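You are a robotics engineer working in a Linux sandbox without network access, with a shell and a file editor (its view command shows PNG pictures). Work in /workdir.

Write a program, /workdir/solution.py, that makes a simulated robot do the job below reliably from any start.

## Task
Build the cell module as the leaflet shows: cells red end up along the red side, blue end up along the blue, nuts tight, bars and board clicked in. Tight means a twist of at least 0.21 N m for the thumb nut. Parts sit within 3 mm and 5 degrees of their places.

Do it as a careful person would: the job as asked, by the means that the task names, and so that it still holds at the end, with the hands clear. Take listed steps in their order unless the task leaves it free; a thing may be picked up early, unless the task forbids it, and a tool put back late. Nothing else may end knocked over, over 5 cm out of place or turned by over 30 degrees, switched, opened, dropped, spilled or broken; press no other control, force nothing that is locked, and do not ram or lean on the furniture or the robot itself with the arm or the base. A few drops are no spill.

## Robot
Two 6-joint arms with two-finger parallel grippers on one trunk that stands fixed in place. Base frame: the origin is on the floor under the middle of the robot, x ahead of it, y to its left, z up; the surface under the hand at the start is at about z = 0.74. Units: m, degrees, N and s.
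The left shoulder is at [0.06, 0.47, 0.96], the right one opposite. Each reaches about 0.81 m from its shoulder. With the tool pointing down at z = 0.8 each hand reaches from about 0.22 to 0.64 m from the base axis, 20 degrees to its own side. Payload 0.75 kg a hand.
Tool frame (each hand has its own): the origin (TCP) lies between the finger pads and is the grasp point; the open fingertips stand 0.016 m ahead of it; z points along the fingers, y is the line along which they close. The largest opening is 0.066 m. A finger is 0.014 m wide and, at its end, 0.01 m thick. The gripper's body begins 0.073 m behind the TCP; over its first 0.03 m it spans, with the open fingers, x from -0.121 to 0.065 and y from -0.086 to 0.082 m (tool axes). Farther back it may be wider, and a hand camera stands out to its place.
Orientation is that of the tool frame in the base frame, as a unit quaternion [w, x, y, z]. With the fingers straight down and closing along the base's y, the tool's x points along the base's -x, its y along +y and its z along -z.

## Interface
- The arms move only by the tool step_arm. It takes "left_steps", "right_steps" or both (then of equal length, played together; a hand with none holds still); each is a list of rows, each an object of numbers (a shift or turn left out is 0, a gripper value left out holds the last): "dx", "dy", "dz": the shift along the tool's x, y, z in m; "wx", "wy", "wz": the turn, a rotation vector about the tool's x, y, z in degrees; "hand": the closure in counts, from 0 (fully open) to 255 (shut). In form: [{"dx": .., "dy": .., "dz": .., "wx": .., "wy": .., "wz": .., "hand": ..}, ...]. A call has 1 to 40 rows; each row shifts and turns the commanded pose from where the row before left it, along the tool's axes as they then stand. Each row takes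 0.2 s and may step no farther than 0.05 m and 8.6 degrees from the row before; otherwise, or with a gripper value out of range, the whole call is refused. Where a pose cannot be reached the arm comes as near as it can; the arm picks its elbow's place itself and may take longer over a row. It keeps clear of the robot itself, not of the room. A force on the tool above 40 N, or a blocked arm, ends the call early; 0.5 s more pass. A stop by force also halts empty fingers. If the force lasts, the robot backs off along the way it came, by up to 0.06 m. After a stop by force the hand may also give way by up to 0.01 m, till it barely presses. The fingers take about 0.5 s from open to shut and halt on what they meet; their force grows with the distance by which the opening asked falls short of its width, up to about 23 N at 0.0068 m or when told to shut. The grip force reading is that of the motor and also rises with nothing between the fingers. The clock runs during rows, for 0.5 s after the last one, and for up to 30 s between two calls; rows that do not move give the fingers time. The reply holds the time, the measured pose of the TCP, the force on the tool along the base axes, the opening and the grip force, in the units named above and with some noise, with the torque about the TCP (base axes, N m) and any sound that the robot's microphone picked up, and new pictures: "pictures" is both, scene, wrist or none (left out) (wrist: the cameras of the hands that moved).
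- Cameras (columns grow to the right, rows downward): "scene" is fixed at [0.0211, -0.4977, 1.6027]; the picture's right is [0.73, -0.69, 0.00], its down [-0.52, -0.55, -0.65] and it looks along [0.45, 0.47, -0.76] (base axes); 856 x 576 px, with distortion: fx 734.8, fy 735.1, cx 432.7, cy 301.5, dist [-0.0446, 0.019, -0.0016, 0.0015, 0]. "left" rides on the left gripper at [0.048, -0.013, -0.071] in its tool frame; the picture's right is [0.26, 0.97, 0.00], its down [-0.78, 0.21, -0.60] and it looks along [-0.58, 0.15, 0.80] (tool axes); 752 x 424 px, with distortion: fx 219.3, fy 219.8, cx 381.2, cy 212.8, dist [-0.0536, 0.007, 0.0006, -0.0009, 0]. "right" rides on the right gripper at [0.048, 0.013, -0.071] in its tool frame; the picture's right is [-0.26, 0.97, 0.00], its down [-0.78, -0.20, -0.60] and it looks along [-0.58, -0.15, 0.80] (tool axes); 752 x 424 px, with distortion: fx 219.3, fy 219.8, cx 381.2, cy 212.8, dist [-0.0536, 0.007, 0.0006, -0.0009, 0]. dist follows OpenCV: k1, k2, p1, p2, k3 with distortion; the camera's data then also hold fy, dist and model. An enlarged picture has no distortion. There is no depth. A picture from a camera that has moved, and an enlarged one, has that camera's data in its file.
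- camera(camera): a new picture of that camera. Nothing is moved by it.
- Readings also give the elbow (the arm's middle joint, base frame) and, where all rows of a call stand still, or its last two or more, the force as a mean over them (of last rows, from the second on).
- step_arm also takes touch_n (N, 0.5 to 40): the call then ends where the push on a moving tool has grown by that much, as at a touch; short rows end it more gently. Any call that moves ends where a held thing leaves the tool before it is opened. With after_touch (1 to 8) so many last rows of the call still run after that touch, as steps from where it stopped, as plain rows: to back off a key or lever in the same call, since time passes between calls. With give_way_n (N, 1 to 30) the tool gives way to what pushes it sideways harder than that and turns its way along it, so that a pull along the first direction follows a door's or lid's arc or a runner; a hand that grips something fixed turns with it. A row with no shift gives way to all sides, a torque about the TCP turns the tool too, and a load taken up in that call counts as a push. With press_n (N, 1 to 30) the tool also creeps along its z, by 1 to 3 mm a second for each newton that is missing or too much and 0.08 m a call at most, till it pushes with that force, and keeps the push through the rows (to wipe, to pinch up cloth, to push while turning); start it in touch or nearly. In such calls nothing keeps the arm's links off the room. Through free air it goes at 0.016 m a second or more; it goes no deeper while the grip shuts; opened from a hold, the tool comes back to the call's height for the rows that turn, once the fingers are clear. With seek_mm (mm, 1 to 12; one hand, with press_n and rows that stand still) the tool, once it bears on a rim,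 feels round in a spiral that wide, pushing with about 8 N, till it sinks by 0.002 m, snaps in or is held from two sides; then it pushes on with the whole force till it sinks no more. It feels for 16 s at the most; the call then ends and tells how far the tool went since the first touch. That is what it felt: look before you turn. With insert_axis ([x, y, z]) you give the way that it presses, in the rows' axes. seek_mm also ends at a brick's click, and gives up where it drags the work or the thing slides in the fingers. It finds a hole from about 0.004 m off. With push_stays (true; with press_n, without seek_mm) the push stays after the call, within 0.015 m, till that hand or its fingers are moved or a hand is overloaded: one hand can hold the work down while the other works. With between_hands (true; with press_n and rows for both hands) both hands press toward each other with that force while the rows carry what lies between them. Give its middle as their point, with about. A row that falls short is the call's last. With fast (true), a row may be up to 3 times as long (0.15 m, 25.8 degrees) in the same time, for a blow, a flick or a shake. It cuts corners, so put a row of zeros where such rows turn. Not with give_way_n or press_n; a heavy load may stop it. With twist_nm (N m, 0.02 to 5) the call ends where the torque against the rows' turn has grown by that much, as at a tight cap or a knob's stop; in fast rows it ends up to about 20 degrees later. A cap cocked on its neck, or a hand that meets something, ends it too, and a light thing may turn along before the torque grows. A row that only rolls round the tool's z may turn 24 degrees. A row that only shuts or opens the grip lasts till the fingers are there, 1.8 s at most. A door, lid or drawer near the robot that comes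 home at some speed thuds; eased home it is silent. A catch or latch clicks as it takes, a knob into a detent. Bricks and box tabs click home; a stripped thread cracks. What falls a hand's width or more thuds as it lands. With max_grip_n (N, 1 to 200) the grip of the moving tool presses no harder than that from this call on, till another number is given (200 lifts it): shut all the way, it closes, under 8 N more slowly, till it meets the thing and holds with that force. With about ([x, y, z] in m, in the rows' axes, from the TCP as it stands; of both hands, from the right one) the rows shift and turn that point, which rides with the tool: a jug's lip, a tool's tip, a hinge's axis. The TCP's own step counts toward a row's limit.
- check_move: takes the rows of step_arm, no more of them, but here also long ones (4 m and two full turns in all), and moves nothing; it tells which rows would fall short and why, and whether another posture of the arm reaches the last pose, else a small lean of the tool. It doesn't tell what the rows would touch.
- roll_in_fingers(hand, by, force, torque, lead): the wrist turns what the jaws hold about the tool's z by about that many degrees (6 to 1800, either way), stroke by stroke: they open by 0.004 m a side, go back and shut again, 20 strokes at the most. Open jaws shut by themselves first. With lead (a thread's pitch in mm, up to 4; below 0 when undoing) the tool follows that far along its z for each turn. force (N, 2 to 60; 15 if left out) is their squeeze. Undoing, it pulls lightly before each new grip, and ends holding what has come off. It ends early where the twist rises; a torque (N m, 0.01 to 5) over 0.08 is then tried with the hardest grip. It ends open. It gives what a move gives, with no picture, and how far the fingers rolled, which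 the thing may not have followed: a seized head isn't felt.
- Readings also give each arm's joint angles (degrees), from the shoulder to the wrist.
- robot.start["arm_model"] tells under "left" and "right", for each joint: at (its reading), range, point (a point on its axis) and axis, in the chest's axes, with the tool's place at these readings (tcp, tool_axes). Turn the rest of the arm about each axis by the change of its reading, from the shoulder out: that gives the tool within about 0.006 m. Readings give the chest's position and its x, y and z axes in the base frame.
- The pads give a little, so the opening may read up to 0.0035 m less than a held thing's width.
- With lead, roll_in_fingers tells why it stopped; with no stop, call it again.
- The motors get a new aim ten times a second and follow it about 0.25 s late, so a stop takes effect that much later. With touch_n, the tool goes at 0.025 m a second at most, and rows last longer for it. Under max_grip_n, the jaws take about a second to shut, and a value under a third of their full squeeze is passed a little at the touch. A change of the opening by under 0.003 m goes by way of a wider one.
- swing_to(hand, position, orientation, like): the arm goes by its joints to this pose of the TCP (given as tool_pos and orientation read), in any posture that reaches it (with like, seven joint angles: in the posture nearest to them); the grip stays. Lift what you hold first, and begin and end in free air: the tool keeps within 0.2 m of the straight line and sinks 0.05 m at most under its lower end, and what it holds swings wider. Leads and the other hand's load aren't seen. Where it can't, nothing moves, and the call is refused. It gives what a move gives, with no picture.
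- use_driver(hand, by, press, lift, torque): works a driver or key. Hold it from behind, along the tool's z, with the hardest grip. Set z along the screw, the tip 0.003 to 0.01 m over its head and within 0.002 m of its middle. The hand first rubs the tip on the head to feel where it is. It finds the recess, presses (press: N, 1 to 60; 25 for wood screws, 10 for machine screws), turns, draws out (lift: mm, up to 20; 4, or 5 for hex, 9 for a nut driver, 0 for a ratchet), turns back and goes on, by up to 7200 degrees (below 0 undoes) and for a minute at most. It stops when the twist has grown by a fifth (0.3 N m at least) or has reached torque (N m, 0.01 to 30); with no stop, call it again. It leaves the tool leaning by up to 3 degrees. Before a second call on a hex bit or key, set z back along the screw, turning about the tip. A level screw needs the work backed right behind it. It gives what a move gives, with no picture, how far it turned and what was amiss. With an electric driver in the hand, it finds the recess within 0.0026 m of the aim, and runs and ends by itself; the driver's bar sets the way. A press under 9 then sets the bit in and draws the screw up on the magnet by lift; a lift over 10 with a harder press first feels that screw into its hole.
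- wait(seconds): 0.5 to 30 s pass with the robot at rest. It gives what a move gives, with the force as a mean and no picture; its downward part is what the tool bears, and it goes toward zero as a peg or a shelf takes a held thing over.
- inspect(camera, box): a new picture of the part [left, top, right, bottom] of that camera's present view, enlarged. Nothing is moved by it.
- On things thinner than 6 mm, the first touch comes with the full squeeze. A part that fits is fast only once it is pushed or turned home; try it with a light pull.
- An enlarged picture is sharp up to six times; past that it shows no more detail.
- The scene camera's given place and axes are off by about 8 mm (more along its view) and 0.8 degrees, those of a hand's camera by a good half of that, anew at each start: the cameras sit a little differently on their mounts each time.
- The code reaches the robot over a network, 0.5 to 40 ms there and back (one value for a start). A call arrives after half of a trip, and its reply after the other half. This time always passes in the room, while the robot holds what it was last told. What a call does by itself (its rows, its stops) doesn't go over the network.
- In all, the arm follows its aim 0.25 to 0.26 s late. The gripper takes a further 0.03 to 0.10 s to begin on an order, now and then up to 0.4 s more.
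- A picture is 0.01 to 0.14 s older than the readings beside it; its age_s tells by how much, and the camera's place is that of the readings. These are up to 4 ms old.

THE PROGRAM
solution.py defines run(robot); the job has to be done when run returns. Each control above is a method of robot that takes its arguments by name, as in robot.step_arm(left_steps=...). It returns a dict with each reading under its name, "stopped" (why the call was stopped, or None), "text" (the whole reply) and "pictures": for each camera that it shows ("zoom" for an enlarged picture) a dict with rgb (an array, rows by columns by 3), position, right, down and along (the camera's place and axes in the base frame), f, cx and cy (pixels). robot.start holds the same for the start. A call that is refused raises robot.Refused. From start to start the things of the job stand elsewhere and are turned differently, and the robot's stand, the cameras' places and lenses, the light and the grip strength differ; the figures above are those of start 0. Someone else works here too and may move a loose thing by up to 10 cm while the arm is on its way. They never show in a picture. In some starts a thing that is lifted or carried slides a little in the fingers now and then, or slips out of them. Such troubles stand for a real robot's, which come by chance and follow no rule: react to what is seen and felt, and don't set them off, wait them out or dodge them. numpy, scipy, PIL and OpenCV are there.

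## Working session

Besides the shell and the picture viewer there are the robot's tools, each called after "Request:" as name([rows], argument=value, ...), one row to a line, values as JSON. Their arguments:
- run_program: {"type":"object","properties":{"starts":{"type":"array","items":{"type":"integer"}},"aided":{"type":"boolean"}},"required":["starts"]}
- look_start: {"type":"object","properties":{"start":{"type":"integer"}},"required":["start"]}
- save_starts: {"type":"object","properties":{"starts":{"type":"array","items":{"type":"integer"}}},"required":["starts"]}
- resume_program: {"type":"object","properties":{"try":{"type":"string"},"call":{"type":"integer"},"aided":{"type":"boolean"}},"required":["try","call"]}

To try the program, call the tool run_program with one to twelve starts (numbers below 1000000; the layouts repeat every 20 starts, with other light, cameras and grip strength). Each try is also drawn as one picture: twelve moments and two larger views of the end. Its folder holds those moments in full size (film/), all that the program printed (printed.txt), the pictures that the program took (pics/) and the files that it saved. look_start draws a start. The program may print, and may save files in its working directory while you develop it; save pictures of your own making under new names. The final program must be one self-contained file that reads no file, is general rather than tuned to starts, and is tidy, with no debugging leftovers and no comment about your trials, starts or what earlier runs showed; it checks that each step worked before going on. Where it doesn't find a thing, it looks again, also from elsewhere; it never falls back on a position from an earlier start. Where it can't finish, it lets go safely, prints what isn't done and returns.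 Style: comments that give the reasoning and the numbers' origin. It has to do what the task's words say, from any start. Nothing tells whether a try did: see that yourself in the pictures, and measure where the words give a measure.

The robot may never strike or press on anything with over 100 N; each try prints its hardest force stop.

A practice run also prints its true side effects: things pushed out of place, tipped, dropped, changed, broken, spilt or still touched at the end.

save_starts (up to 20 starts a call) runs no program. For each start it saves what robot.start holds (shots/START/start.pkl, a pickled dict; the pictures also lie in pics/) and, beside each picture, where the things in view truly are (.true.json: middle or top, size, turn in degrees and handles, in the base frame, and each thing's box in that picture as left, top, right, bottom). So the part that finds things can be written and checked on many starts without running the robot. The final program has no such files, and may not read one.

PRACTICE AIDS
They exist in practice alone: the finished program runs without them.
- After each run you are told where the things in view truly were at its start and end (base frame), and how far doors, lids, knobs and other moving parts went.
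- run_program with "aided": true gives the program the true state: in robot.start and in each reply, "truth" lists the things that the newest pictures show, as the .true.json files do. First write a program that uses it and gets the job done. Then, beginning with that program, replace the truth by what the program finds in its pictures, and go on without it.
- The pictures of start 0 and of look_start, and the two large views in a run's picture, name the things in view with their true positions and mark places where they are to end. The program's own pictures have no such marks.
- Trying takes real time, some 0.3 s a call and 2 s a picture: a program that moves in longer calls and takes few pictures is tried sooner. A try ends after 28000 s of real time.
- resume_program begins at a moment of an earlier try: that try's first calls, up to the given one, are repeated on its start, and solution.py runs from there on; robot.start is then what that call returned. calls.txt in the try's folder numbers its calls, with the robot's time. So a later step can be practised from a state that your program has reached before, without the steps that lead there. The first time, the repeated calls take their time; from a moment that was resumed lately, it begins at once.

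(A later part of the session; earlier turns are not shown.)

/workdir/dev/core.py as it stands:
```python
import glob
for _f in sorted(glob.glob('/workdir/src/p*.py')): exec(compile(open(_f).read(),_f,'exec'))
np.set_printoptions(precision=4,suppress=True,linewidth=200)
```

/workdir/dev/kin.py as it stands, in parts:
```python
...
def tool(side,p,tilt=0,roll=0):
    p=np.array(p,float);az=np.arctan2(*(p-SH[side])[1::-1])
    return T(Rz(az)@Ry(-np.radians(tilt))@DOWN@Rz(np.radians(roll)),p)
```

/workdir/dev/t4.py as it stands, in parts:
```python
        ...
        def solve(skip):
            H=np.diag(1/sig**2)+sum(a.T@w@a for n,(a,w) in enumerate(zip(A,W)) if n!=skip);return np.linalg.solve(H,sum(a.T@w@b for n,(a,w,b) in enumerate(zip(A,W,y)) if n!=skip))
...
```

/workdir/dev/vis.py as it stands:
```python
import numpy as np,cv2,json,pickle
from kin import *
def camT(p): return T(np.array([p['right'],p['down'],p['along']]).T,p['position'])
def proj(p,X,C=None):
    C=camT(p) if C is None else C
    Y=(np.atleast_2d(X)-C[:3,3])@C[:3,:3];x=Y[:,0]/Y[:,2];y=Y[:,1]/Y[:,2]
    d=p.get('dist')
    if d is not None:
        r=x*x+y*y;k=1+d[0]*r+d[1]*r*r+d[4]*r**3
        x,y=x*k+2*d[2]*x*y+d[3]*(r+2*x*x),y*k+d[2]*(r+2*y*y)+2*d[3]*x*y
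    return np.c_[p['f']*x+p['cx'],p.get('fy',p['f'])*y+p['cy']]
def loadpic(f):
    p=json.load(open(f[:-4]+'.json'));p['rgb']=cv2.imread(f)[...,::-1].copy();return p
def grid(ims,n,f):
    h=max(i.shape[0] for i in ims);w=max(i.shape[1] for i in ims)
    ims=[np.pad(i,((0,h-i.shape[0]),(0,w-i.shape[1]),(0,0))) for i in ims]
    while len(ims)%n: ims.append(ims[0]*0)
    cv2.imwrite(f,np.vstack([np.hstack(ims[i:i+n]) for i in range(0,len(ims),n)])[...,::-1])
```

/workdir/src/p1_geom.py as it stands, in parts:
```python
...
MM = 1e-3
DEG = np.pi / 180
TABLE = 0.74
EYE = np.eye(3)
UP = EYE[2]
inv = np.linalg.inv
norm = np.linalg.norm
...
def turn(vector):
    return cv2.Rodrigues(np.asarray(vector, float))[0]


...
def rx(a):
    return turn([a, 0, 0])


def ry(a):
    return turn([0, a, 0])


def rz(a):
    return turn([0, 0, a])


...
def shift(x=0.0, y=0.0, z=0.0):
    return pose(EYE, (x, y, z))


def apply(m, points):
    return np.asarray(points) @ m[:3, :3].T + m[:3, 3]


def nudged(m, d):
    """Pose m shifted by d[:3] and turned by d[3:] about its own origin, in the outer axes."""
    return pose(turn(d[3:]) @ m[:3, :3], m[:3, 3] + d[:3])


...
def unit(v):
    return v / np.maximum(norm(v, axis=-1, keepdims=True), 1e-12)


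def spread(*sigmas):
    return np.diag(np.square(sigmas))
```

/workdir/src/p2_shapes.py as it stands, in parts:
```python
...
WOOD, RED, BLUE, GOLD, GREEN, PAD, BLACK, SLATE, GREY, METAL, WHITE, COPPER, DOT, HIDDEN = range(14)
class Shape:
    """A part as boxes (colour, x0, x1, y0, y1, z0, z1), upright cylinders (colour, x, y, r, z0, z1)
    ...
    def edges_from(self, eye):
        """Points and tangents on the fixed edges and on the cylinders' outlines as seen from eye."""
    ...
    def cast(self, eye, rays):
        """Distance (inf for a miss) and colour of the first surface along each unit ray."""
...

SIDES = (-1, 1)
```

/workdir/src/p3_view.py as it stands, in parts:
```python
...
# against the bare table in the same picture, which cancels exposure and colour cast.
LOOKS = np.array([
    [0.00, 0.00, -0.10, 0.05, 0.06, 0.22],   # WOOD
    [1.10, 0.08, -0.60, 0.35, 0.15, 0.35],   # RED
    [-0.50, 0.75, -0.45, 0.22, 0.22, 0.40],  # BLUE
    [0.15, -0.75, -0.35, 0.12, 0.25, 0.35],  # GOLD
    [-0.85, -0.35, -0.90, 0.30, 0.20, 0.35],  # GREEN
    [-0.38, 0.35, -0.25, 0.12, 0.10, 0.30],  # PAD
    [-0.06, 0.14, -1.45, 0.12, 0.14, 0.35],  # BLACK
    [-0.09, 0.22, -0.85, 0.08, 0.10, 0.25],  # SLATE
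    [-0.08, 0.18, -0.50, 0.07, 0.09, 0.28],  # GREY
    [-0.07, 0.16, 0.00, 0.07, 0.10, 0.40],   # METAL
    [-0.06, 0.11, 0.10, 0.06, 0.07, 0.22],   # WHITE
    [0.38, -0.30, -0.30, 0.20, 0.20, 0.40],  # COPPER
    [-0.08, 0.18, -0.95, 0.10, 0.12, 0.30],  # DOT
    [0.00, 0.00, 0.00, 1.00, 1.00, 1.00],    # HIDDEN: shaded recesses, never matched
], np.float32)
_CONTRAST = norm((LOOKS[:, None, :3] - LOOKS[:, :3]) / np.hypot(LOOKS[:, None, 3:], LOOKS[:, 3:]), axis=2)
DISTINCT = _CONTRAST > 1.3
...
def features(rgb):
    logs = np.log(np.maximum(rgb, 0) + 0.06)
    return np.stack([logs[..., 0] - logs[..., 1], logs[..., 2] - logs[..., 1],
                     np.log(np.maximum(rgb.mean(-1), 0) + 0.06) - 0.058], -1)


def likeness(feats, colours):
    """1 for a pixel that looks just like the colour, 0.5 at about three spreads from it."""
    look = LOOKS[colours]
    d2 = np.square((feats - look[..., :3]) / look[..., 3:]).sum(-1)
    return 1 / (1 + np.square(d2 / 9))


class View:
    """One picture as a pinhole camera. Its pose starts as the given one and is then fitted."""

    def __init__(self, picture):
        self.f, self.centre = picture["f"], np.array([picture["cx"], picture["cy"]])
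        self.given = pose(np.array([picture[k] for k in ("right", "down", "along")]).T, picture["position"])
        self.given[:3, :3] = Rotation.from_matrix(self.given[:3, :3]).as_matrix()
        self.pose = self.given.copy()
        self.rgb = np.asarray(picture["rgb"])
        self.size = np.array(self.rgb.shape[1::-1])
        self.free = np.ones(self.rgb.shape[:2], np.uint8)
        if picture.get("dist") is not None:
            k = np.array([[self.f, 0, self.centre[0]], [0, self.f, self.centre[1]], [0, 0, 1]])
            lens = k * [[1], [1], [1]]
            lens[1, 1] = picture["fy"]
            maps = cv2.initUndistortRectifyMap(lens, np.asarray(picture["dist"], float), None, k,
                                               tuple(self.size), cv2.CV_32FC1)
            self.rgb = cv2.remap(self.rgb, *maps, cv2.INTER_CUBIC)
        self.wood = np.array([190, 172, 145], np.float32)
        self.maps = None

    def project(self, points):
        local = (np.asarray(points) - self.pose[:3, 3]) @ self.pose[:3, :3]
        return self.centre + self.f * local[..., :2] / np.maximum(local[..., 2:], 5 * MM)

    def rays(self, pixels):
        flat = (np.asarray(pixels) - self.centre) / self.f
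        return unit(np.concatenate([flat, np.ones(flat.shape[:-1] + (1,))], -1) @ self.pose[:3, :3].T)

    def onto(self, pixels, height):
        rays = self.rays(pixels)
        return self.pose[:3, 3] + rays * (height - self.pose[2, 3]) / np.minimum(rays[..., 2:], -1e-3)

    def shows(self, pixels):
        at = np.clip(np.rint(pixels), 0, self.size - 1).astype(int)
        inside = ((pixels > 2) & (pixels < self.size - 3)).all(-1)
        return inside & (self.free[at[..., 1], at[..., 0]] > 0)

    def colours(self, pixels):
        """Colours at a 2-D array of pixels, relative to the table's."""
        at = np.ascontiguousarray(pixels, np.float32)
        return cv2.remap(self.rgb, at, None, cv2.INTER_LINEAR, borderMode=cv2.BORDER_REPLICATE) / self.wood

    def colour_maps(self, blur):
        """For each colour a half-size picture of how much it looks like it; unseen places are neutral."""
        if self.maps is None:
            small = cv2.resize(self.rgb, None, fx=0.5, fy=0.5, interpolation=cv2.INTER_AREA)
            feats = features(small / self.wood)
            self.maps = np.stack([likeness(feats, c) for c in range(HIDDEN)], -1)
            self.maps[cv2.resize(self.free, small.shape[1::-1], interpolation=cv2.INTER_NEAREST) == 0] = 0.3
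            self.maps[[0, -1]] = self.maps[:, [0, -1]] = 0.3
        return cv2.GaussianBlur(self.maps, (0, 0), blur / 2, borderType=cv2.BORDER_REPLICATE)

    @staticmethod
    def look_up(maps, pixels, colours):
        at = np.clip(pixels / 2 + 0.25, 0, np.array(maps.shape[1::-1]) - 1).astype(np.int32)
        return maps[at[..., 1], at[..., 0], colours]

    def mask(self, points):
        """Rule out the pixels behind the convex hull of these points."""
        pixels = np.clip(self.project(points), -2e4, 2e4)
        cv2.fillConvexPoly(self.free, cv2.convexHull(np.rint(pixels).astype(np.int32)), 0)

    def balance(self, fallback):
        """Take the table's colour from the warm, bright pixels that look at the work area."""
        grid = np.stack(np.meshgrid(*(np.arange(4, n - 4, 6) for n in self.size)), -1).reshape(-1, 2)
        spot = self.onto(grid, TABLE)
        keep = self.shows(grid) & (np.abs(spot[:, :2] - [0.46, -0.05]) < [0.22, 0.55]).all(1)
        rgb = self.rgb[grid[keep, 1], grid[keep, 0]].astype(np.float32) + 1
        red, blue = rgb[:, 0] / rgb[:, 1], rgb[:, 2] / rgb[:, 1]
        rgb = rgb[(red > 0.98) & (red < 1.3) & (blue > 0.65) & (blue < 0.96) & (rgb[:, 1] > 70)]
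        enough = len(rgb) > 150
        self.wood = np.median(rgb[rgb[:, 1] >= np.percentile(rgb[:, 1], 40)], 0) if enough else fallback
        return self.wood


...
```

```bash
cd /workdir; python3 - <<'E'
s=open('src/p1_geom.py').read()
s=s.replace('''def spread(*sigmas):
    return np.diag(np.square(sigmas))
''','''def spread(*sigmas):
    return np.diag(np.square(sigmas))


def root(covariance):
    values, vectors = np.linalg.eigh(covariance)
    return vectors * np.sqrt(np.maximum(values, 0))


def carry(lever):
    """Takes a nudge of a rigid body about one point to the same nudge about a point lever away."""
    m = np.eye(6)
    m[:3, 3:] = np.cross(EYE, lever).T
    return m


def both(rotation):
    return np.kron(np.eye(2), rotation)
''')
open('src/p1_geom.py','w').write(s)
s=open('src/p2_shapes.py').read()
s=s.replace('''SIDES = (-1, 1)
''','''SIDES = (-1, 1)
POLES = ((-1, RED), (1, BLUE))
SOCKETS_X, SOCKETS_Y, STUDS_X, FRAMES_Y = (-39, -13, 13, 39), 24, 70, 27.5


def bar_shape(colour):
    return Shape([(COPPER, -50, 50, -7, 7, 0, 3), (colour, -50, 50, -7, 7, 3, 10.4)],
                 [(colour, 0, 0, 6.4, 10.4, 25.6), (COPPER, 0, 0, 2.6, 25.6, 30.5)])


# Sizes as measured on enlarged pictures of the parts. The holders have their red side at -y.
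SHAPES = {
    "holder": Shape(
        [(METAL, -85, 85, -45, 45, 0, 5.7)]
        + [(BLACK, -52, 52, s * 10.4, s * 38, 5.7, 18.8) for s in SIDES]
        + [(BLACK, s * 50.5, s * 56, -10.4, 10.4, 5.7, 18.8) for s in SIDES]
        + [(c, -52, 52, s * 38, s * 44.5, 5.7, 18.8) for s, c in POLES],
        [(METAL, s * STUDS_X, 0, 3.9, 5.7, 96) for s in SIDES],
        [(x, s * SOCKETS_Y, 11, 5.7, 18.8) for s in SIDES for x in SOCKETS_X]),
    "top": Shape(
        [(WHITE, -57.6, 57.6, -38.8, 38.8, 8, 12.9), (HIDDEN, -52, 52, -37.3, 37.3, 0, 8),
         (WHITE, -82, 82, -14, 14, 8, 12.9), (WHITE, -25, 25, -6.8, 6.8, 12.9, 31.6),
         (HIDDEN, -20.8, 20.8, -2.2, 2.2, 31.6, 31.7)]
        + [(c, -53.4, 53.4, s * y, s * (y + 3), 12.9, 17.7) for s, c in POLES for y in (17, 35)]
        + [(c, t * 50.4, t * 53.4, s * 20, s * 35, 12.9, 17.7) for s, c in POLES for t in SIDES],
        [], [(s * STUDS_X, 0, 4.5, 8, 12.9) for s in SIDES]),
    "rack": Shape([(SLATE, -100, 100, -55, 55, 0, 21.7)], [],
                  [(x, s * 27.5, 11.7, 5, 21.7) for x in (-75, -25, 25, 75) for s in SIDES]),
    # An A3 card; it is known by the plan of the module that is printed at its lower right.
    "leaflet": Shape(
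        [(HIDDEN, -210, 210, 0, 299, -3, 0), (GREY, 34, 164, 10, 77, 0, 0.1),
         (RED, 60, 138.5, 11, 30, 0, 0.2), (BLUE, 60, 138.5, 57, 76, 0, 0.2)],
        [(GOLD, x, 43.5, 12, 0, 0.2) for x in (46.8, 151.8)]),
    "strip": Shape([(METAL, -49.3, 49.3, -9, 9, 0, 43.8), (PAD, -48, 48, -12.4, 12.4, 18, 39)],
                   [(DOT, i * 13.33, 0, 3.3, 43.8, 43.9) for i in range(-3, 4)]),
    "red bar": bar_shape(RED),
    "blue bar": bar_shape(BLUE),
    "board": Shape([(GREEN, -20, 20, -2, 2, 0, 35.3), (BLACK, -8, 8, -3.7, 3.7, 9, 28.3)]),
    "stand": Shape([(SLATE, -34, 34, -20, 20, 0, 4.9)]
                   + [(SLATE, -26, 26, s * 2.5, s * 8, 4.9, 15) for s in SIDES]
                   + [(SLATE, s * 20.5, s * 26, -2.5, 2.5, 4.9, 15) for s in SIDES]),
    "nut": Shape([], [(GOLD, 0, 0, 15.2, 5.4, 18.4), (HIDDEN, 0, 0, 12, 0, 5.4),
                      (HIDDEN, 0, 0, 4.5, 18.4, 18.5)]),
    "cell": Shape([], [(BLUE, 0, 0, 10.35, 0, 13), (GREY, 0, 0, 10.35, 13, 56), (RED, 0, 0, 10.35, 56, 69.5),
                       (METAL, 0, 0, 4.6, 69.5, 69.6), (METAL, 0, 0, 4.6, -0.1, 0)]),
}
COUNTS = {kind: {"cell": 8, "nut": 2}.get(kind, 1) for kind in SHAPES}
ROUND = ("cell", "nut")
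CELL_LENGTH = 69.6 * MM
RACK_FLOOR = 5 * MM


def lying(rotation, height):
    return pose(rotation, (0, 0, height * MM))


# The ways a part can rest on the table, the one in which it is laid out first, each with the colour
# that gives it away and a point (mm, in the part's frame) where that colour shows from above.
RESTS = {
    "holder": [(shift(), RED, (0, -41, 19))],
    "top": [(shift(), RED, (0, -36, 18))],
    "rack": [(shift(), SLATE, (0, 0, 22))],
    "leaflet": [(lying(rx(60 * DEG), 2), BLUE, (99, 66, 0))],
    "strip": [(shift(), PAD, (0, 11, 36)), (lying(rx(90 * DEG), 11), PAD, (0, 12, 28))],
    "red bar": [(shift(), RED, (25, 0, 10)), (lying(rx(90 * DEG), 7), RED, (25, 7, 7))],
    "blue bar": [(shift(), BLUE, (25, 0, 10)), (lying(rx(90 * DEG), 7), BLUE, (25, 7, 7))],
    "board": [(lying(EYE, 6), GREEN, (14, 0, 33)), (lying(rx(90 * DEG), 3.5), GREEN, (14, 2, 18))],
    "stand": [(shift(), SLATE, (0, 14, 5))],
    "nut": [(shift(), GOLD, (0, 0, 18)), (lying(rx(180 * DEG), 18.5), GOLD, (0, 0, 5))],
    "cell": [(shift(), RED, (0, 0, 68)), (lying(rx(180 * DEG), 69.6), BLUE, (0, 0, 2)),
             (lying(rx(90 * DEG), 10.5), RED, (0, 8, 63))],
}
''')
open('src/p2_shapes.py','w').write(s)

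s=open('src/p3_view.py').read()
a=s.index('LOOKS = np.array([');b=s.index('], np.float32)\n_CONTRAST')
s=s[:a]+'''LOOKS = np.array([
    [0.00, 0.00, -0.12, 0.05, 0.06, 0.22],    # WOOD
    [0.88, 0.04, -0.65, 0.24, 0.12, 0.35],    # RED
    [-0.35, 0.56, -0.60, 0.16, 0.13, 0.38],   # BLUE
    [0.15, -0.60, -0.45, 0.10, 0.13, 0.35],   # GOLD
    [-0.61, -0.33, -1.10, 0.16, 0.16, 0.35],  # GREEN
    [-0.25, 0.25, -0.48, 0.06, 0.07, 0.28],   # PAD
    [-0.04, 0.14, -1.35, 0.09, 0.11, 0.38],   # BLACK
    [-0.04, 0.15, -0.85, 0.06, 0.07, 0.25],   # SLATE
    [-0.03, 0.13, -0.62, 0.06, 0.07, 0.25],   # GREY
    [-0.06, 0.13, 0.02, 0.06, 0.07, 0.35],    # METAL
    [-0.05, 0.10, 0.08, 0.05, 0.05, 0.20],    # WHITE
    [0.32, -0.18, -0.50, 0.18, 0.16, 0.40],   # COPPER
    [-0.04, 0.13, -0.85, 0.08, 0.10, 0.30],   # DOT
    [0.00, 0.00, 0.00, 1.00, 1.00, 1.00],     # HIDDEN: shaded recesses, never matched
'''+s[b:]
s=s[:s.index('class View:')]+'''class View:
    """One picture as a pinhole camera that stands where the map has the hand's camera."""

    def __init__(self, picture, camera):
        self.camera, self.pose = camera, camera.pose
        self.f, self.centre = picture["f"], np.array([picture["cx"], picture["cy"]])
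        self.rgb = np.asarray(picture["rgb"])
        self.size = np.array(self.rgb.shape[1::-1])
        self.free = np.ones(self.rgb.shape[:2], np.uint8)
        if picture.get("dist") is not None:
            k = np.array([[self.f, 0, self.centre[0]], [0, self.f, self.centre[1]], [0, 0, 1]])
            lens = k.copy()
            lens[1, 1] = picture["fy"]
            maps = cv2.initUndistortRectifyMap(lens, np.asarray(picture["dist"], float), None, k,
                                               tuple(self.size), cv2.CV_32FC1)
            self.rgb = cv2.remap(self.rgb, *maps, cv2.INTER_CUBIC)
        self.wood = np.ones(3, np.float32)
        self.maps = {}

    @property
    def eye(self):
        return self.pose[:3, 3]

    def depth(self, points):
        return (points - self.eye) @ self.pose[:3, 2]

    def scale(self, point):
        """Pixels to the metre at this point."""
        return self.f / max(self.depth(point), 0.03)

    def project(self, points):
        local = (np.asarray(points) - self.eye) @ self.pose[:3, :3]
        return self.centre + self.f * local[..., :2] / np.maximum(local[..., 2:], 5 * MM)

    def rays(self, pixels):
        flat = (np.asarray(pixels) - self.centre) / self.f
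        return unit(np.concatenate([flat, np.ones(flat.shape[:-1] + (1,))], -1) @ self.pose[:3, :3].T)

    def onto(self, pixels, height):
        rays = self.rays(pixels)
        return self.eye + rays * (height - self.eye[2]) / np.minimum(rays[..., 2:], -1e-3)

    def shows(self, pixels):
        at = np.clip(np.rint(pixels), 0, self.size - 1).astype(int)
        inside = ((pixels > 2) & (pixels < self.size - 3)).all(-1)
        return inside & (self.free[at[..., 1], at[..., 0]] > 0)

    def sees(self, points):
        return self.shows(self.project(points)) & (self.depth(points) > 0.02)

    def colours(self, pixels):
        """Colours at a 2-D array of pixels, relative to the table's."""
        at = np.ascontiguousarray(pixels, np.float32)
        return cv2.remap(self.rgb, at, None, cv2.INTER_LINEAR, borderMode=cv2.BORDER_REPLICATE) / self.wood

    def rate(self, points, colours, blur):
        """How much the picture, blurred by so many pixels, has these colours at these points.
        What it doesn't show counts as undecided."""
        if not self.maps:
            small = cv2.resize(self.rgb, None, fx=0.5, fy=0.5, interpolation=cv2.INTER_AREA)
            feats = features(small / self.wood)
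            maps = np.stack([likeness(feats, c) for c in range(HIDDEN)], -1)
            maps[cv2.resize(self.free, small.shape[1::-1], interpolation=cv2.INTER_NEAREST) == 0] = 0.3
            maps[[0, -1]] = maps[:, [0, -1]] = 0.3
            self.maps[0] = maps
        level = int(np.clip(np.rint(np.log2(max(blur, 1))), 0, 3))
        if level not in self.maps:
            self.maps[level] = cv2.GaussianBlur(self.maps[0], (0, 0), 2 ** level / 2)
        maps = self.maps[level]
        at = np.clip(self.project(points) / 2 + 0.25, 0, np.array(maps.shape[1::-1]) - 1).astype(np.int32)
        return maps[at[..., 1], at[..., 0], colours]

    def mask(self, points):
        """Rule out the pixels behind the convex hull of these points."""
        pixels = np.clip(self.project(points), -2e4, 2e4)
        cv2.fillConvexPoly(self.free, cv2.convexHull(np.rint(pixels).astype(np.int32)), 0)

    def balance(self, fallback):
        """Take the table's colour from the warm, bright pixels that look at the work area."""
        grid = np.stack(np.meshgrid(*(np.arange(4, n - 4, 6) for n in self.size)), -1).reshape(-1, 2)
        spot = self.onto(grid, TABLE)
        keep = self.shows(grid) & (np.abs(spot[:, :2] - [0.46, 0]) < [0.24, 0.58]).all(1)
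        rgb = self.rgb[grid[keep, 1], grid[keep, 0]].astype(np.float32) + 1
        red, blue = rgb[:, 0] / rgb[:, 1], rgb[:, 2] / rgb[:, 1]
        rgb = rgb[(red > 0.98) & (red < 1.3) & (blue > 0.65) & (blue < 0.96) & (rgb[:, 1] > 70)]
        enough = len(rgb) > 150
        self.wood = np.median(rgb[rgb[:, 1] >= np.percentile(rgb[:, 1], 40)], 0) if enough else fallback
        return self.wood


class Solid:
    """A shape at a pose."""

    def __init__(self, shape, where):
        self.shape, self.pose = shape, where

    @property
    def middle(self):
        return apply(self.pose, self.shape.middle)

    def distance(self, points):
        return self.shape.distance(apply(inv(self.pose), points))


def first_hits(solids, eye, rays):
    """Distance and colour of what each ray meets first; the table is taken to lie behind all."""
    depth, colour = np.full(len(rays), np.inf), np.full(len(rays), WOOD)
    for solid in solids:
        to = solid.middle - eye
        k = np.flatnonzero(np.square(rays @ to) > to @ to - solid.shape.radius ** 2)
        if len(k):
            d, c = solid.shape.cast(apply(inv(solid.pose), eye), rays[k] @ solid.pose[:3, :3])
            nearer = d < depth[k]
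            depth[k[nearer]], colour[k[nearer]] = d[nearer], c[nearer]
    return depth, colour


class Outline:
    """The visible edges of one solid that have a clearly different colour on either side."""

    def __init__(self, view, solid, others):
        self.view, self.solid = view, solid
        points, tangents = solid.shape.edges_from(apply(inv(solid.pose), view.eye))
        world = apply(solid.pose, points)
        k = np.flatnonzero(view.sees(world))
        depth = first_hits([solid] + others, view.eye, unit(world[k] - view.eye))[0]
        k = k[depth > norm(world[k] - view.eye, axis=1) - 0.6 * MM]
        pixels = view.project(world[k])
        along = unit(view.project(world[k] + 0.1 * MM * tangents[k] @ solid.pose[:3, :3].T) - pixels)
        normals = np.c_[along[:, 1], -along[:, 0]]
        probes = pixels[:, None] + np.array([-2.6, -0.5, 0.5, 2.6])[:, None] * normals[:, None]
        seen = first_hits([solid] + others, view.eye, view.rays(probes.reshape(-1, 2)))[1].reshape(-1, 4)
        good = (seen[:, 0] == seen[:, 1]) & (seen[:, 2] == seen[:, 3]) & DISTINCT[seen[:, 1], seen[:, 2]]
        self.points, self.normals, self.colours = points[k[good]], normals[good], seen[good, 1:3]
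        self.found, self.weights = pixels[good], np.zeros(good.sum())

    def match(self, reach):
        """Seek each edge along its normal, up to reach pixels from where it should lie."""
        view = self.view
        pixels = view.project(apply(self.solid.pose, self.points))
        steps = np.arange(-reach - 3, reach + 4)
        line = pixels[:, None] + steps[:, None] * self.normals[:, None]
        along = self.normals[:, None, ::-1] * [0.7, -0.7]
        rgb = (view.colours(line + along) + view.colours(line - along)) / 2
        before, after = features((rgb[:, :-6] + rgb[:, 1:-5]) / 2), features((rgb[:, 5:-1] + rgb[:, 6:]) / 2)
        a, b = self.colours[:, :1], self.colours[:, 1:]
        # What should be table may as well be floor, shadow or an arm, so it need not look like wood.
        fits = (np.maximum(likeness(before, a), 0.4 * (a == WOOD))
                * np.maximum(likeness(after, b), 0.4 * (b == WOOD)))
        scale = np.hypot(LOOKS[a, 3:], LOOKS[b, 3:])
        wanted = (LOOKS[b, :3] - LOOKS[a, :3]) / scale
        change = ((after - before) / scale * wanted).sum(-1) / np.square(wanted).sum(-1)
        steep = norm(rgb[:, 4:-2] - rgb[:, 2:-4], axis=2)
        score = fits * np.clip(change / 0.7, 0, 1) * np.minimum(steep / 0.12, 1) * view.shows(line[:, 3:-3])
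        best = (score * (1 + 0.3 * np.sqrt(steep)) / (1 + 0.5 * np.square(steps[3:-3] / reach))).argmax(1)
        rows = np.arange(len(pixels))
        near = rgb[rows[:, None], best[:, None] + np.arange(7)] ** GAMMA
        slope = np.square(np.maximum((np.diff(near, axis=1) * (near[:, 5:6] - near[:, 1:2])).sum(-1), 0))
        offset = steps[best] + slope @ (np.arange(6) + 0.5) / (slope.sum(1) + 1e-12)
        self.found = pixels + offset[:, None] * self.normals
        self.weights = np.where(score[rows, best] > 0.2, score[rows, best], 0)

    def misses(self):
        """Pixel error of each edge, with its derivatives by a nudge of the solid."""
        view = self.view
        world = apply(self.solid.pose, self.points)
        pixels = view.project(world)
        slant = ((pixels - view.centre) * self.normals).sum(1)
        grad = np.c_[view.f * self.normals, -slant] @ view.pose[:3, :3].T / view.depth(world)[:, None]
        return (((self.found - pixels) * self.normals).sum(1),
                np.c_[grad, np.cross(world - self.solid.pose[:3, 3], grad)])

    def agreement(self):
        """The share of the edges that were found within 1.5 pixels."""
        return np.mean((self.weights > 0) & (np.abs(self.misses()[0]) < 1.5)) if len(self.points) else 0.0


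GAMMA = 1.0
FEWEST_EDGES = 12


def fit(view, solid, doubt, others, outline_type=Outline):
    """Move the solid within its doubt till its edges lie on the picture's.

    Returns the outline, and the picture's evidence on the nudge from the solid's first pose as an
    information matrix and vector."""
    home, basis = solid.pose, root(doubt)
    x = np.zeros(6)
    start = align(view, solid, basis, others) if outline_type is Outline else x
    solid.pose, x = nudged(home, basis @ start), start
    for reach in (8, 4, 3, 2):
        if reach in (8, 3):
            outline = outline_type(view, solid, others)
        if len(outline.points) < FEWEST_EDGES:
            return outline, np.zeros((6, 6)), np.zeros(6)
        outline.match(reach)
        for width in (0.6 * reach, 0.35 * reach, 0.25 * reach):
            miss, jacobian = outline.misses()
            w = outline.weights / (1 + np.square(miss / max(width, 0.6)))
            # Neighbouring edge points err alike, so a solid counts as 40 points at most.
            w *= 40 / max(outline.weights.sum(), 40) / max(0.15 * reach, 0.45) ** 2
            information = jacobian.T @ (jacobian * w[:, None])
            evidence = jacobian.T @ (w * miss) + information @ basis @ x
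            x = np.linalg.solve(np.eye(6) + basis.T @ information @ basis, basis.T @ evidence)
            solid.pose = nudged(home, basis @ x)
    return outline, information, evidence


def swatches(solid, others, eye, count=8):
    """Up to count visible points of each colour of the solid and of the table round it, with
    their colours and weights. Each colour weighs alike, but for the telling ones, which weigh more."""
    rng = np.random.default_rng(0)
    near = apply(solid.pose, solid.shape.points[rng.integers(len(solid.shape.points), size=500)])
    rays = unit(near + rng.normal(0, 4 * MM, near.shape) - eye)
    depth, colour = first_hits([solid], eye, rays)
    depth = np.where(colour == WOOD, norm(near - eye, axis=1), depth)
    clear = (first_hits(others, eye, rays)[0] > np.where(colour == WOOD, 9, depth)) & (colour != HIDDEN)
    k = np.concatenate([np.flatnonzero(clear & (colour == c))[:2 * count if c <= PAD else count]
                        for c in range(HIDDEN)])
    weights = np.where((colour[k] >= RED) & (colour[k] <= PAD), 1.0, 0.6)
    return eye + rays[k] * depth[k, None], colour[k], weights / max(weights.sum(), 1e-9)


def align(view, solid, basis, others):
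    """Rough search by colour, for errors too large for the edges: it draws nudges from the doubt,
    keeps the best, and draws again round them. Returns the best in units of the basis."""
    rng = np.random.default_rng(0)
    mean, width = np.zeros(6), np.eye(6) * 1.2
    reach = (norm(basis[:3]) + solid.shape.radius * norm(basis[3:])) * view.scale(solid.middle)
    if reach < 3:
        return mean
    points, colours, weights = swatches(solid, others, view.eye, 14)
    arms = (points - solid.pose[:3, 3]).T
    for blur, draws in ((4, 1500), (2, 500), (1, 400), (1, 300))[int(reach < 10):]:
        x = mean + rng.normal(size=(draws, 6)) @ width.T
        d = x @ basis.T
        moved = (Rotation.from_rotvec(d[:, 3:]).as_matrix() @ arms).transpose(0, 2, 1)
        score = view.rate(moved + solid.pose[:3, 3] + d[:, None, :3], colours, blur) @ weights
        best = x[np.argsort(0.006 * np.square(x).sum(1) - score)[:16]]
        mean = best[:4].mean(0) if blur < 4 else best[0]
        width = root(np.cov(best.T) * 0.7 + np.eye(6) * (blur / reach) ** 2)
    return mean
'''
open('src/p3_view.py','w').write(s)
E
cat > src/p4_kin.py <<'E'


# ---------------------------------------------------------------- the arms' geometry

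# Read off robot.start["arm_model"]: each joint's axis, and its place in the frame of the one before.
AXES = (2, 1, 1, 2, 1, 2)
LINKS = ((0, 0, 0), (0, 0, 0), (0.05955, 0, 0.3), (0, 0, 0.2), (0, 0, 0.1), (0, 0, 0.1047))
HAND = 0.095
UPPER_ARM, FOREARM, WRIST_TO_TCP = np.hypot(0.05955, 0.3), 0.3, 0.1047 + HAND
ELBOW_CRANK = np.arctan2(0.05955, 0.3)
DOWN = np.diag([-1.0, 1.0, -1.0])
WIDEST = 0.066


def frames(q):
    """The frames of the six joints and of the tool, from the shoulder."""
    m, out = np.eye(4), []
    for angle, axis, link in zip(q, AXES, LINKS):
        m = m @ pose(turn(angle * EYE[axis]), link)
        out.append(m)
    return out + [m @ shift(z=HAND)]


def angles(tool):
    """The joint angles, elbow up, for a tool pose given from the shoulder; None beyond reach."""
    wrist = tool[:3, 3] - WRIST_TO_TCP * tool[:3, 2]
    cosine = (wrist @ wrist - UPPER_ARM ** 2 - FOREARM ** 2) / (2 * UPPER_ARM * FOREARM)
    if abs(cosine) > 1:
        return None
    bend, swing = np.arccos(cosine), np.arctan2(wrist[1], wrist[0])
    lift = (np.arctan2(np.hypot(*wrist[:2]), wrist[2]) - ELBOW_CRANK
            - np.arctan2(FOREARM * np.sin(bend), UPPER_ARM + FOREARM * cosine))
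    w = (rz(swing) @ ry(lift + bend + ELBOW_CRANK)).T @ tool[:3, :3]
    return np.array([swing, lift, bend + ELBOW_CRANK, np.arctan2(w[1, 2], w[0, 2]),
                     np.arccos(np.clip(w[2, 2], -1, 1)), np.arctan2(w[2, 1], -w[2, 0])])


def jacobian(links, point):
    """The nudge at a point of the hand for a turn of each joint."""
    axes = np.array([m[:3, axis] for m, axis in zip(links, AXES)])
    return np.c_[np.cross(axes, point - np.array([m[:3, 3] for m in links[:6]])), axes].T


def finger_hulls(opening, margin):
    """Corners of convex pieces that cover the fingers: each a wedge with a knuckle on the camera's side."""
    hulls = []
    for side in SIDES:
        hulls.append([(s * (5 * MM + margin + 0.27 * back), side * (opening / 2 + y), 0.016 - back)
                      for back in (-1.5 * margin, 0.075) for s in SIDES
                      for y in (-0.75 * margin, MM + margin + 0.45 * max(back, 0))])
        hulls.append([(x + margin, side * (opening / 2 + y), z) for y in (-0.5 * margin, 0.036)
                      for x, z in ((0.019, -0.028), (0.027, -0.04), (0.028, -0.06), (0, -0.07), (-0.03, -0.06))])
    return hulls


class FingerOutline(Outline):
    """The edges near the open fingertips that the hand's own camera sees against the table."""

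    def __init__(self, view, solid, others):
        self.view, self.solid = view, solid
        back, across = np.linspace(2, 24, 12), np.linspace(-3.5, 3.5, 8)
        half = WIDEST / 2 / MM
        lines = []
        for side in SIDES:
            lines += [(np.c_[-5 - 0.23 * back, side * half + 0 * back, 16 - back], (-1, -side, 0)),
                      (np.c_[5 + 0.23 * back, side * (half + 1 + 0.39 * back), 16 - back], (1, side, 0.5)),
                      (np.c_[across, side * half + 0 * across, 16 + 0 * across], (0, -side, 0.3))]
        normals = []
        for line, outward in lines:
            first, last, out = view.project(apply(solid.pose, np.array([line[0], line[-1], line[0] + outward]) * MM))
            normal = unit(last - first)[::-1] * [1, -1]
            normals += [normal * np.sign(normal @ (out - first))] * len(line)
        self.points, self.normals = np.concatenate([line for line, _ in lines]) * MM, np.array(normals)
        self.colours = np.tile([BLACK, WOOD], (len(normals), 1))
E
cat > src/p5_map.py <<'E'


# ---------------------------------------------------------------- the map

class Body:
    """Anything that the map places: a pose in its parent's frame, with slots for that pose's error."""

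    def __init__(self, parent, local):
        self.parent, self.local, self.slots = parent, local, None

    @property
    def pose(self):
        return self.local if self.parent is None else self.parent.pose @ self.local

    def correct(self, error):
        self.local = nudged(self.local, error)

    def leverage(self):
        """The nudge of this body for an error in each slot of the map."""
        rows, axes = np.zeros((6, Map.SLOTS)), EYE
        if self.parent is not None:
            above = self.parent.pose
            rows, axes = carry(self.pose[:3, 3] - above[:3, 3]) @ self.parent.leverage(), above[:3, :3]
        rows[:, self.slots] = both(axes)
        return rows


class Chain(Body):
    """An arm. Its tool is not where the motors say: each joint is off by a fixed angle and by one
    that grows with the load on it, and the shoulder stands a little shifted and tilted."""

    # The task gives 2 to 6 degrees for the sum of them at the tool.
    DOUBT = spread(*[1.3 * DEG] * 3, *[2.5 * DEG] * 3, *[6 * MM] * 3, *[0.7 * DEG] * 2, 0.02, 0.02, 0.1, 0.1)

    def __init__(self, shoulder):
        super().__init__(None, np.eye(4))
        self.shoulder, self.errors, self.q = shoulder, np.zeros(15), np.zeros(6)

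    def foot(self):
        return pose(turn([*self.errors[9:11], 0]), self.shoulder + self.errors[6:9])

    @staticmethod
    def load(q):
        """The lever of the hand's weight about the four joints that can bear it."""
        links = frames(q)
        return jacobian(links, apply(links[5], (-0.015, 0, 0)))[2, 1:5]

    def offsets(self, q):
        return self.errors[:6] + np.r_[0, self.errors[11:] * self.load(q), 0]

    def tool_at(self, q):
        return self.foot() @ frames(q + self.offsets(q))[-1]

    def angles_for(self, tool):
        q = angles(inv(self.foot()) @ tool)
        return None if q is None else q - self.offsets(q - self.errors[:6])

    def place(self, q):
        self.q, self.local = q, self.tool_at(q)

    def correct(self, error):
        self.errors = self.errors + error
        self.place(self.q)

    def leverage(self):
        foot, point = self.foot(), self.local[:3, 3]
        joints = jacobian([foot @ m for m in frames(self.q + self.offsets(self.q))], point)
        rows = np.zeros((6, Map.SLOTS))
        rows[:, self.slots] = np.c_[joints, carry(point - foot[:3, 3])[:, :5], joints[:, 1:5] * self.load(self.q)]
        return rows


class Part(Body, Solid):
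    def __init__(self, kind, where):
        super().__init__(None, where)
        self.kind, self.shape = kind, SHAPES[kind]

    def snapshot(self):
        return Solid(self.shape, self.pose)


def flat_doubt(kind, sideways, turned):
    """The doubt of a part that rests on something level."""
    return spread(sideways, sideways, 0.2 * MM, 0.1 * DEG, 0.1 * DEG, turned)


class Map:
    """One Kalman filter over both arms' errors, the cameras' mounts and the poses of all parts,
    so that every picture both calibrates the arm and places the parts that it shows."""

    SLOTS = 210
    AREA = np.array([[0.16, -0.62], [0.82, 0.62]])

    def __init__(self):
        self.doubt = np.zeros((self.SLOTS, self.SLOTS))
        self.bodies, self.templates = [], {}

    def add(self, body, doubt):
        taken = [slot for b in self.bodies for slot in b.slots]
        body.slots = np.setdiff1d(np.arange(self.SLOTS), taken)[:len(doubt)]
        self.bodies.append(body)
        self.loosen(body, doubt, keep=0)
        return body

    def remove(self, body):
        self.bodies.remove(body)

    def loosen(self, body, doubt, keep=1.0):
        self.doubt[body.slots] *= keep
        self.doubt[:, body.slots] *= keep
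        self.doubt[np.ix_(body.slots, body.slots)] += doubt

    def attach(self, part, parent, local, doubt):
        part.parent, part.local = parent, local
        self.loosen(part, doubt, keep=0)

    def parts(self, kind=None):
        found = [b for b in self.bodies if isinstance(b, Part) and kind in (None, b.kind)]
        return sorted(found, key=lambda part: list(SHAPES).index(part.kind))

    def solids(self, but=()):
        return [part.snapshot() for part in self.parts() if part not in but]

    def between(self, body, camera):
        """Leverage on the pose of a body as a camera sees it."""
        return body.leverage() - carry(body.pose[:3, 3] - camera.pose[:3, 3]) @ camera.leverage()

    def absorb(self, rows, information, evidence):
        cross = self.doubt @ rows.T
        gain = cross @ inv(np.eye(len(rows)) + information @ rows @ cross)
        error = gain @ evidence
        self.doubt -= gain @ information @ cross.T
        self.doubt = (self.doubt + self.doubt.T) / 2
        for body in self.bodies:
            body.correct(error[body.slots])

    def locate(self, view, part, needed=0.55):
        """Fit one part to the picture and learn from it, if enough of its edges agree.
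        Returns True if so, False if the picture shows that it isn't there, else None."""
        solid, rows = part.snapshot(), self.between(part, view.camera)
        shown = view.sees(apply(solid.pose, solid.shape.points)).mean()
        if shown < 0.15:
            return None
        doubt = rows @ self.doubt @ rows.T
        outline, information, evidence = fit(view, solid, doubt, self.solids(but=[part]))
        agreement = outline.agreement() if len(outline.points) >= FEWEST_EDGES else None
        self.report(view, part, outline, agreement, shown)
        if agreement is None:
            return None
        if agreement < needed:
            return False if agreement < 0.35 and shown > 0.5 and len(outline.points) > 2 * FEWEST_EDGES else None
        # The shapes are right to about 0.15 mm, which limits how well their size tells their distance.
        ray = solid.middle - view.eye
        blur = spread(*[0.1 * MM] * 3, *[0.15 * MM / solid.shape.radius] * 3)
        blur[:3, :3] += np.outer(ray, ray) * (0.2 * MM / solid.shape.radius) ** 2
        softer = inv(np.eye(6) + information @ blur)
        self.absorb(rows, softer @ information, softer @ evidence)
        view.pose = view.camera.pose
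        return True

    def report(self, *args):
        pass

    def uncertainty(self, view, part):
        rows = self.between(part, view.camera)[:2]
        return np.sqrt(np.trace(rows @ self.doubt @ rows.T))

    def template(self, kind, way, towards):
        """Swatches of a resting part, for the nearest of a few directions from which it may be seen."""
        key = (kind, way, *towards)
        if key not in self.templates:
            solid = Solid(SHAPES[kind], RESTS[kind][way][0])
            eye = solid.middle + 0.4 * rz(towards[0] * 30 * DEG) @ ry(towards[1] * 15 * DEG) @ UP
            self.templates[key] = swatches(solid, [], eye)
        return self.templates[key]

    def guesses(self, view, kind, way):
        """Poses at which the picture has the colours of this kind of part, the best first."""
        rest, colour, key = RESTS[kind][way]
        key = apply(rest, np.array(key) * MM)
        step = (9 if kind == "rack" else 4) * MM
        spots = np.stack(np.meshgrid(*(np.arange(a, b, step) for a, b in self.AREA.T), TABLE + key[2]), -1)
        spots = spots.reshape(-1, 3)
        spots = spots[view.sees(spots)]
        if len(spots):
            blur = 0.6 * step * view.scale(np.median(spots, 0))
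            spots = spots[view.rate(spots, colour, blur) > (0.2 if colour <= PAD else 0.5)]
            known = first_hits(self.solids(), view.eye, unit(spots - view.eye))[0]
            spots = spots[known > norm(spots - view.eye, axis=1) + 4 * MM]
            spots = spots[::1 + len(spots) // 1500]
        poses, scores = [], []
        for yaw in np.arange(0, 360, 360 if kind in ROUND and abs(rest[2, 2]) > 0.9 else 8) * DEG:
            places = spots - rz(yaw) @ key
            to = (view.eye - spots) @ rz(yaw)
            bins = np.rint(np.c_[np.arctan2(to[:, 1], to[:, 0]) / (30 * DEG),
                                 np.arccos(unit(to)[:, 2]) / (15 * DEG)]).astype(int)
            for towards in set(map(tuple, bins)):
                points, colours, weights = self.template(kind, way, towards)
                at = places[(bins == towards).all(1)]
                score = view.rate(at[:, None] + points @ rz(yaw).T, colours, blur) @ weights
                for i in np.argsort(-score)[:25]:
                    poses.append((yaw, at[i]))
                    scores.append(score[i])
        kept = []
        for i in np.argsort(scores)[::-1][:400]:
            where = pose(rz(poses[i][0]), poses[i][1]) @ rest
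            middle = apply(where, SHAPES[kind].middle)
            if scores[i] > 0.45 and all(norm(middle - other) > 0.015 for other in kept):
                kept.append(middle)
                yield scores[i], where

    def discover(self, view, kind, fallen=False):
        """Add the parts of this kind that the picture shows and the map lacks."""
        for way in range(len(RESTS[kind]) if fallen else 1):
            if len(self.parts(kind)) == COUNTS[kind]:
                return
            failures = 0
            for score, where in self.guesses(view, kind, way):
                where = self.raised(kind, where, view)
                middle = apply(where, SHAPES[kind].middle)[None]
                if any(p.distance(middle)[0] < 4 * MM for p in self.parts() if p.kind not in ("rack", "stand", "board")):
                    continue
                part = self.add(Part(kind, where), flat_doubt(kind, 4 * MM, 5 * DEG))
                part.score = score
                self.tie(part, view)
                if not self.locate(view, part, needed=0.65):
                    self.remove(part)
                    failures += 1
                if failures > 2 or len(self.parts(kind)) == COUNTS[kind]:
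                    break

    def tie(self, part, view):
        """A new part was placed through the camera, so it shares the camera's errors on the table."""
        ray = part.pose[:3, 3] - view.eye
        onto = np.zeros((6, 6))
        onto[:3, :3], onto[5, 5] = EYE - np.outer(ray, UP) / ray[2], 1
        rows = onto @ carry(ray) @ view.camera.leverage()
        cross = rows @ self.doubt
        own = self.doubt[np.ix_(part.slots, part.slots)] + cross @ rows.T
        self.doubt[part.slots], self.doubt[:, part.slots] = cross, cross.T
        self.doubt[np.ix_(part.slots, part.slots)] = own

    def raised(self, kind, where, view):
        """A cell that stands in the rack stands on its floor."""
        for rack in self.parts("rack") if kind == "cell" else ():
            if rack.distance(where[None, :3, 3])[0] < 2 * MM:
                ray = apply(where, (0, 0, CELL_LENGTH)) - view.eye
                return shift(*ray * RACK_FLOOR / ray[2]) @ where
        return where

    def study(self, view, fallen=False):
        """Check the known parts against a picture, large and unlike ones first, and add new ones.
        Returns what locate said of each."""
        verdicts, anchored = {}, not self.parts()
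        for attempt in range(2):
            for part in self.parts():
                # While the camera is unsure by half the cells' spacing, one could be taken for another.
                vague = self.uncertainty(view, part) > 0.012
                if verdicts.get(part) or vague and part.kind in ("cell", "stand"):
                    continue
                if attempt and part in verdicts and not verdicts[part] == 0.0:
                    continue
                verdict = self.locate(view, part, needed=0.7 if vague else 0.55)
                verdicts[part] = verdict
        sure = anchored or any(self.uncertainty(view, part) < 0.004 for part in self.parts() if part.parent is None)
        if sure:
            for part, verdict in verdicts.items():
                if verdict is False and part.parent is None:
                    self.remove(part)
            for kind in SHAPES:
                self.discover(view, kind, fallen)
        return verdicts if sure else None
E
cat > dev/tv.py <<'E'
import sys;sys.path.insert(0,'/workdir/dev')
import pickle,json,time,copy
import core
from core import *
from vis import grid,loadpic
import kin
NAME={'black cell holder':'holder','round cell':'cell','cooling strip':'strip','white top holder':'top','thumb nut':'nut','red collector bar':'red bar','blue collector bar':'blue bar','green monitor board':'board','cell rack':'rack'}
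def truth(i):
    Th=json.load(open(f'/workdir/shots/{i%20}/pics/000_scene.true.json'))['things'];P=[]
    for t in Th:
        k=NAME.get(t['name'])
        if k: P.append(Part(k,pose(rz(t['yaw']*DEG),[*t['centre'][:2],t['foot_top_z'][0]])))
        if k=='board': P.append(Part('stand',P[-1].pose@shift(0,0,-.006)))
    r=[p for p in P if p.kind=='cell' and p.pose[2,3]>.743]
    R=r[0].pose[:3,:3];u=np.array([p.pose[:3,3] for p in r])@R
    if not any(p.kind=='rack' for p in P):
        x=u[:,0].min()+.075 if np.ptp(u[:,0])>.14 else u[:,0].min()+(.075 if np.ptp(u[:,0])>.09 else .025)
        P.append(Part('rack',pose(R,R@[x,u[:,1].min()+.0275,.74])))
    return P
def marks(o):
    if not len(o.points) or not hasattr(o,'weights'): return np.zeros((0,3))
    m=o.misses()[0]
    return np.c_[o.view.project(apply(o.solid.pose,o.points)),np.where(o.weights>0,np.where(abs(m)<1.5,0,1),2)]
def draw(view,M,scale=1):
    im=view.rgb.copy();im[view.free==0]=im[view.free==0]//2+(60,0,0)
    if scale!=1: im=cv2.resize(im,None,fx=scale,fy=scale,interpolation=cv2.INTER_CUBIC)
    for m in M:
        for x,y,c in m: cv2.circle(im,(int(((x+.5)*scale-.5)*16),int(((y+.5)*scale-.5)*16)),12,[(0,255,0),(255,255,0),(255,0,255)][int(c)],-1,cv2.LINE_AA,4)
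    return im
def compare(parts,T):
    out=[];A=[];B=[]
    for p in parts:
        c=[t for t in T if t.kind==p.kind]
        if c:
            t=min(c,key=lambda t:norm(t.pose[:2,3]-p.pose[:2,3]));out.append((p,t))
            if norm(t.pose[:2,3]-p.pose[:2,3])<.04 and p.kind not in('rack','stand'): A.append(complex(*p.pose[:2,3]));B.append(complex(*t.pose[:2,3]))
    A,B=np.array(A),np.array(B);r=np.sum((B-B.mean())*np.conj(A-A.mean()));r/=abs(r)+1e-20
    return ' '.join('%s:%.1f'%(p.kind,1e3*abs((complex(*p.pose[:2,3])-A.mean())*r+B.mean()-complex(*t.pose[:2,3]))) for p,t in out)+' | gauge %.1fmm %.2fdeg'%(1e3*abs(A.mean()-B.mean()),np.angle(r)/DEG)
E
```

```text
(no output)
```

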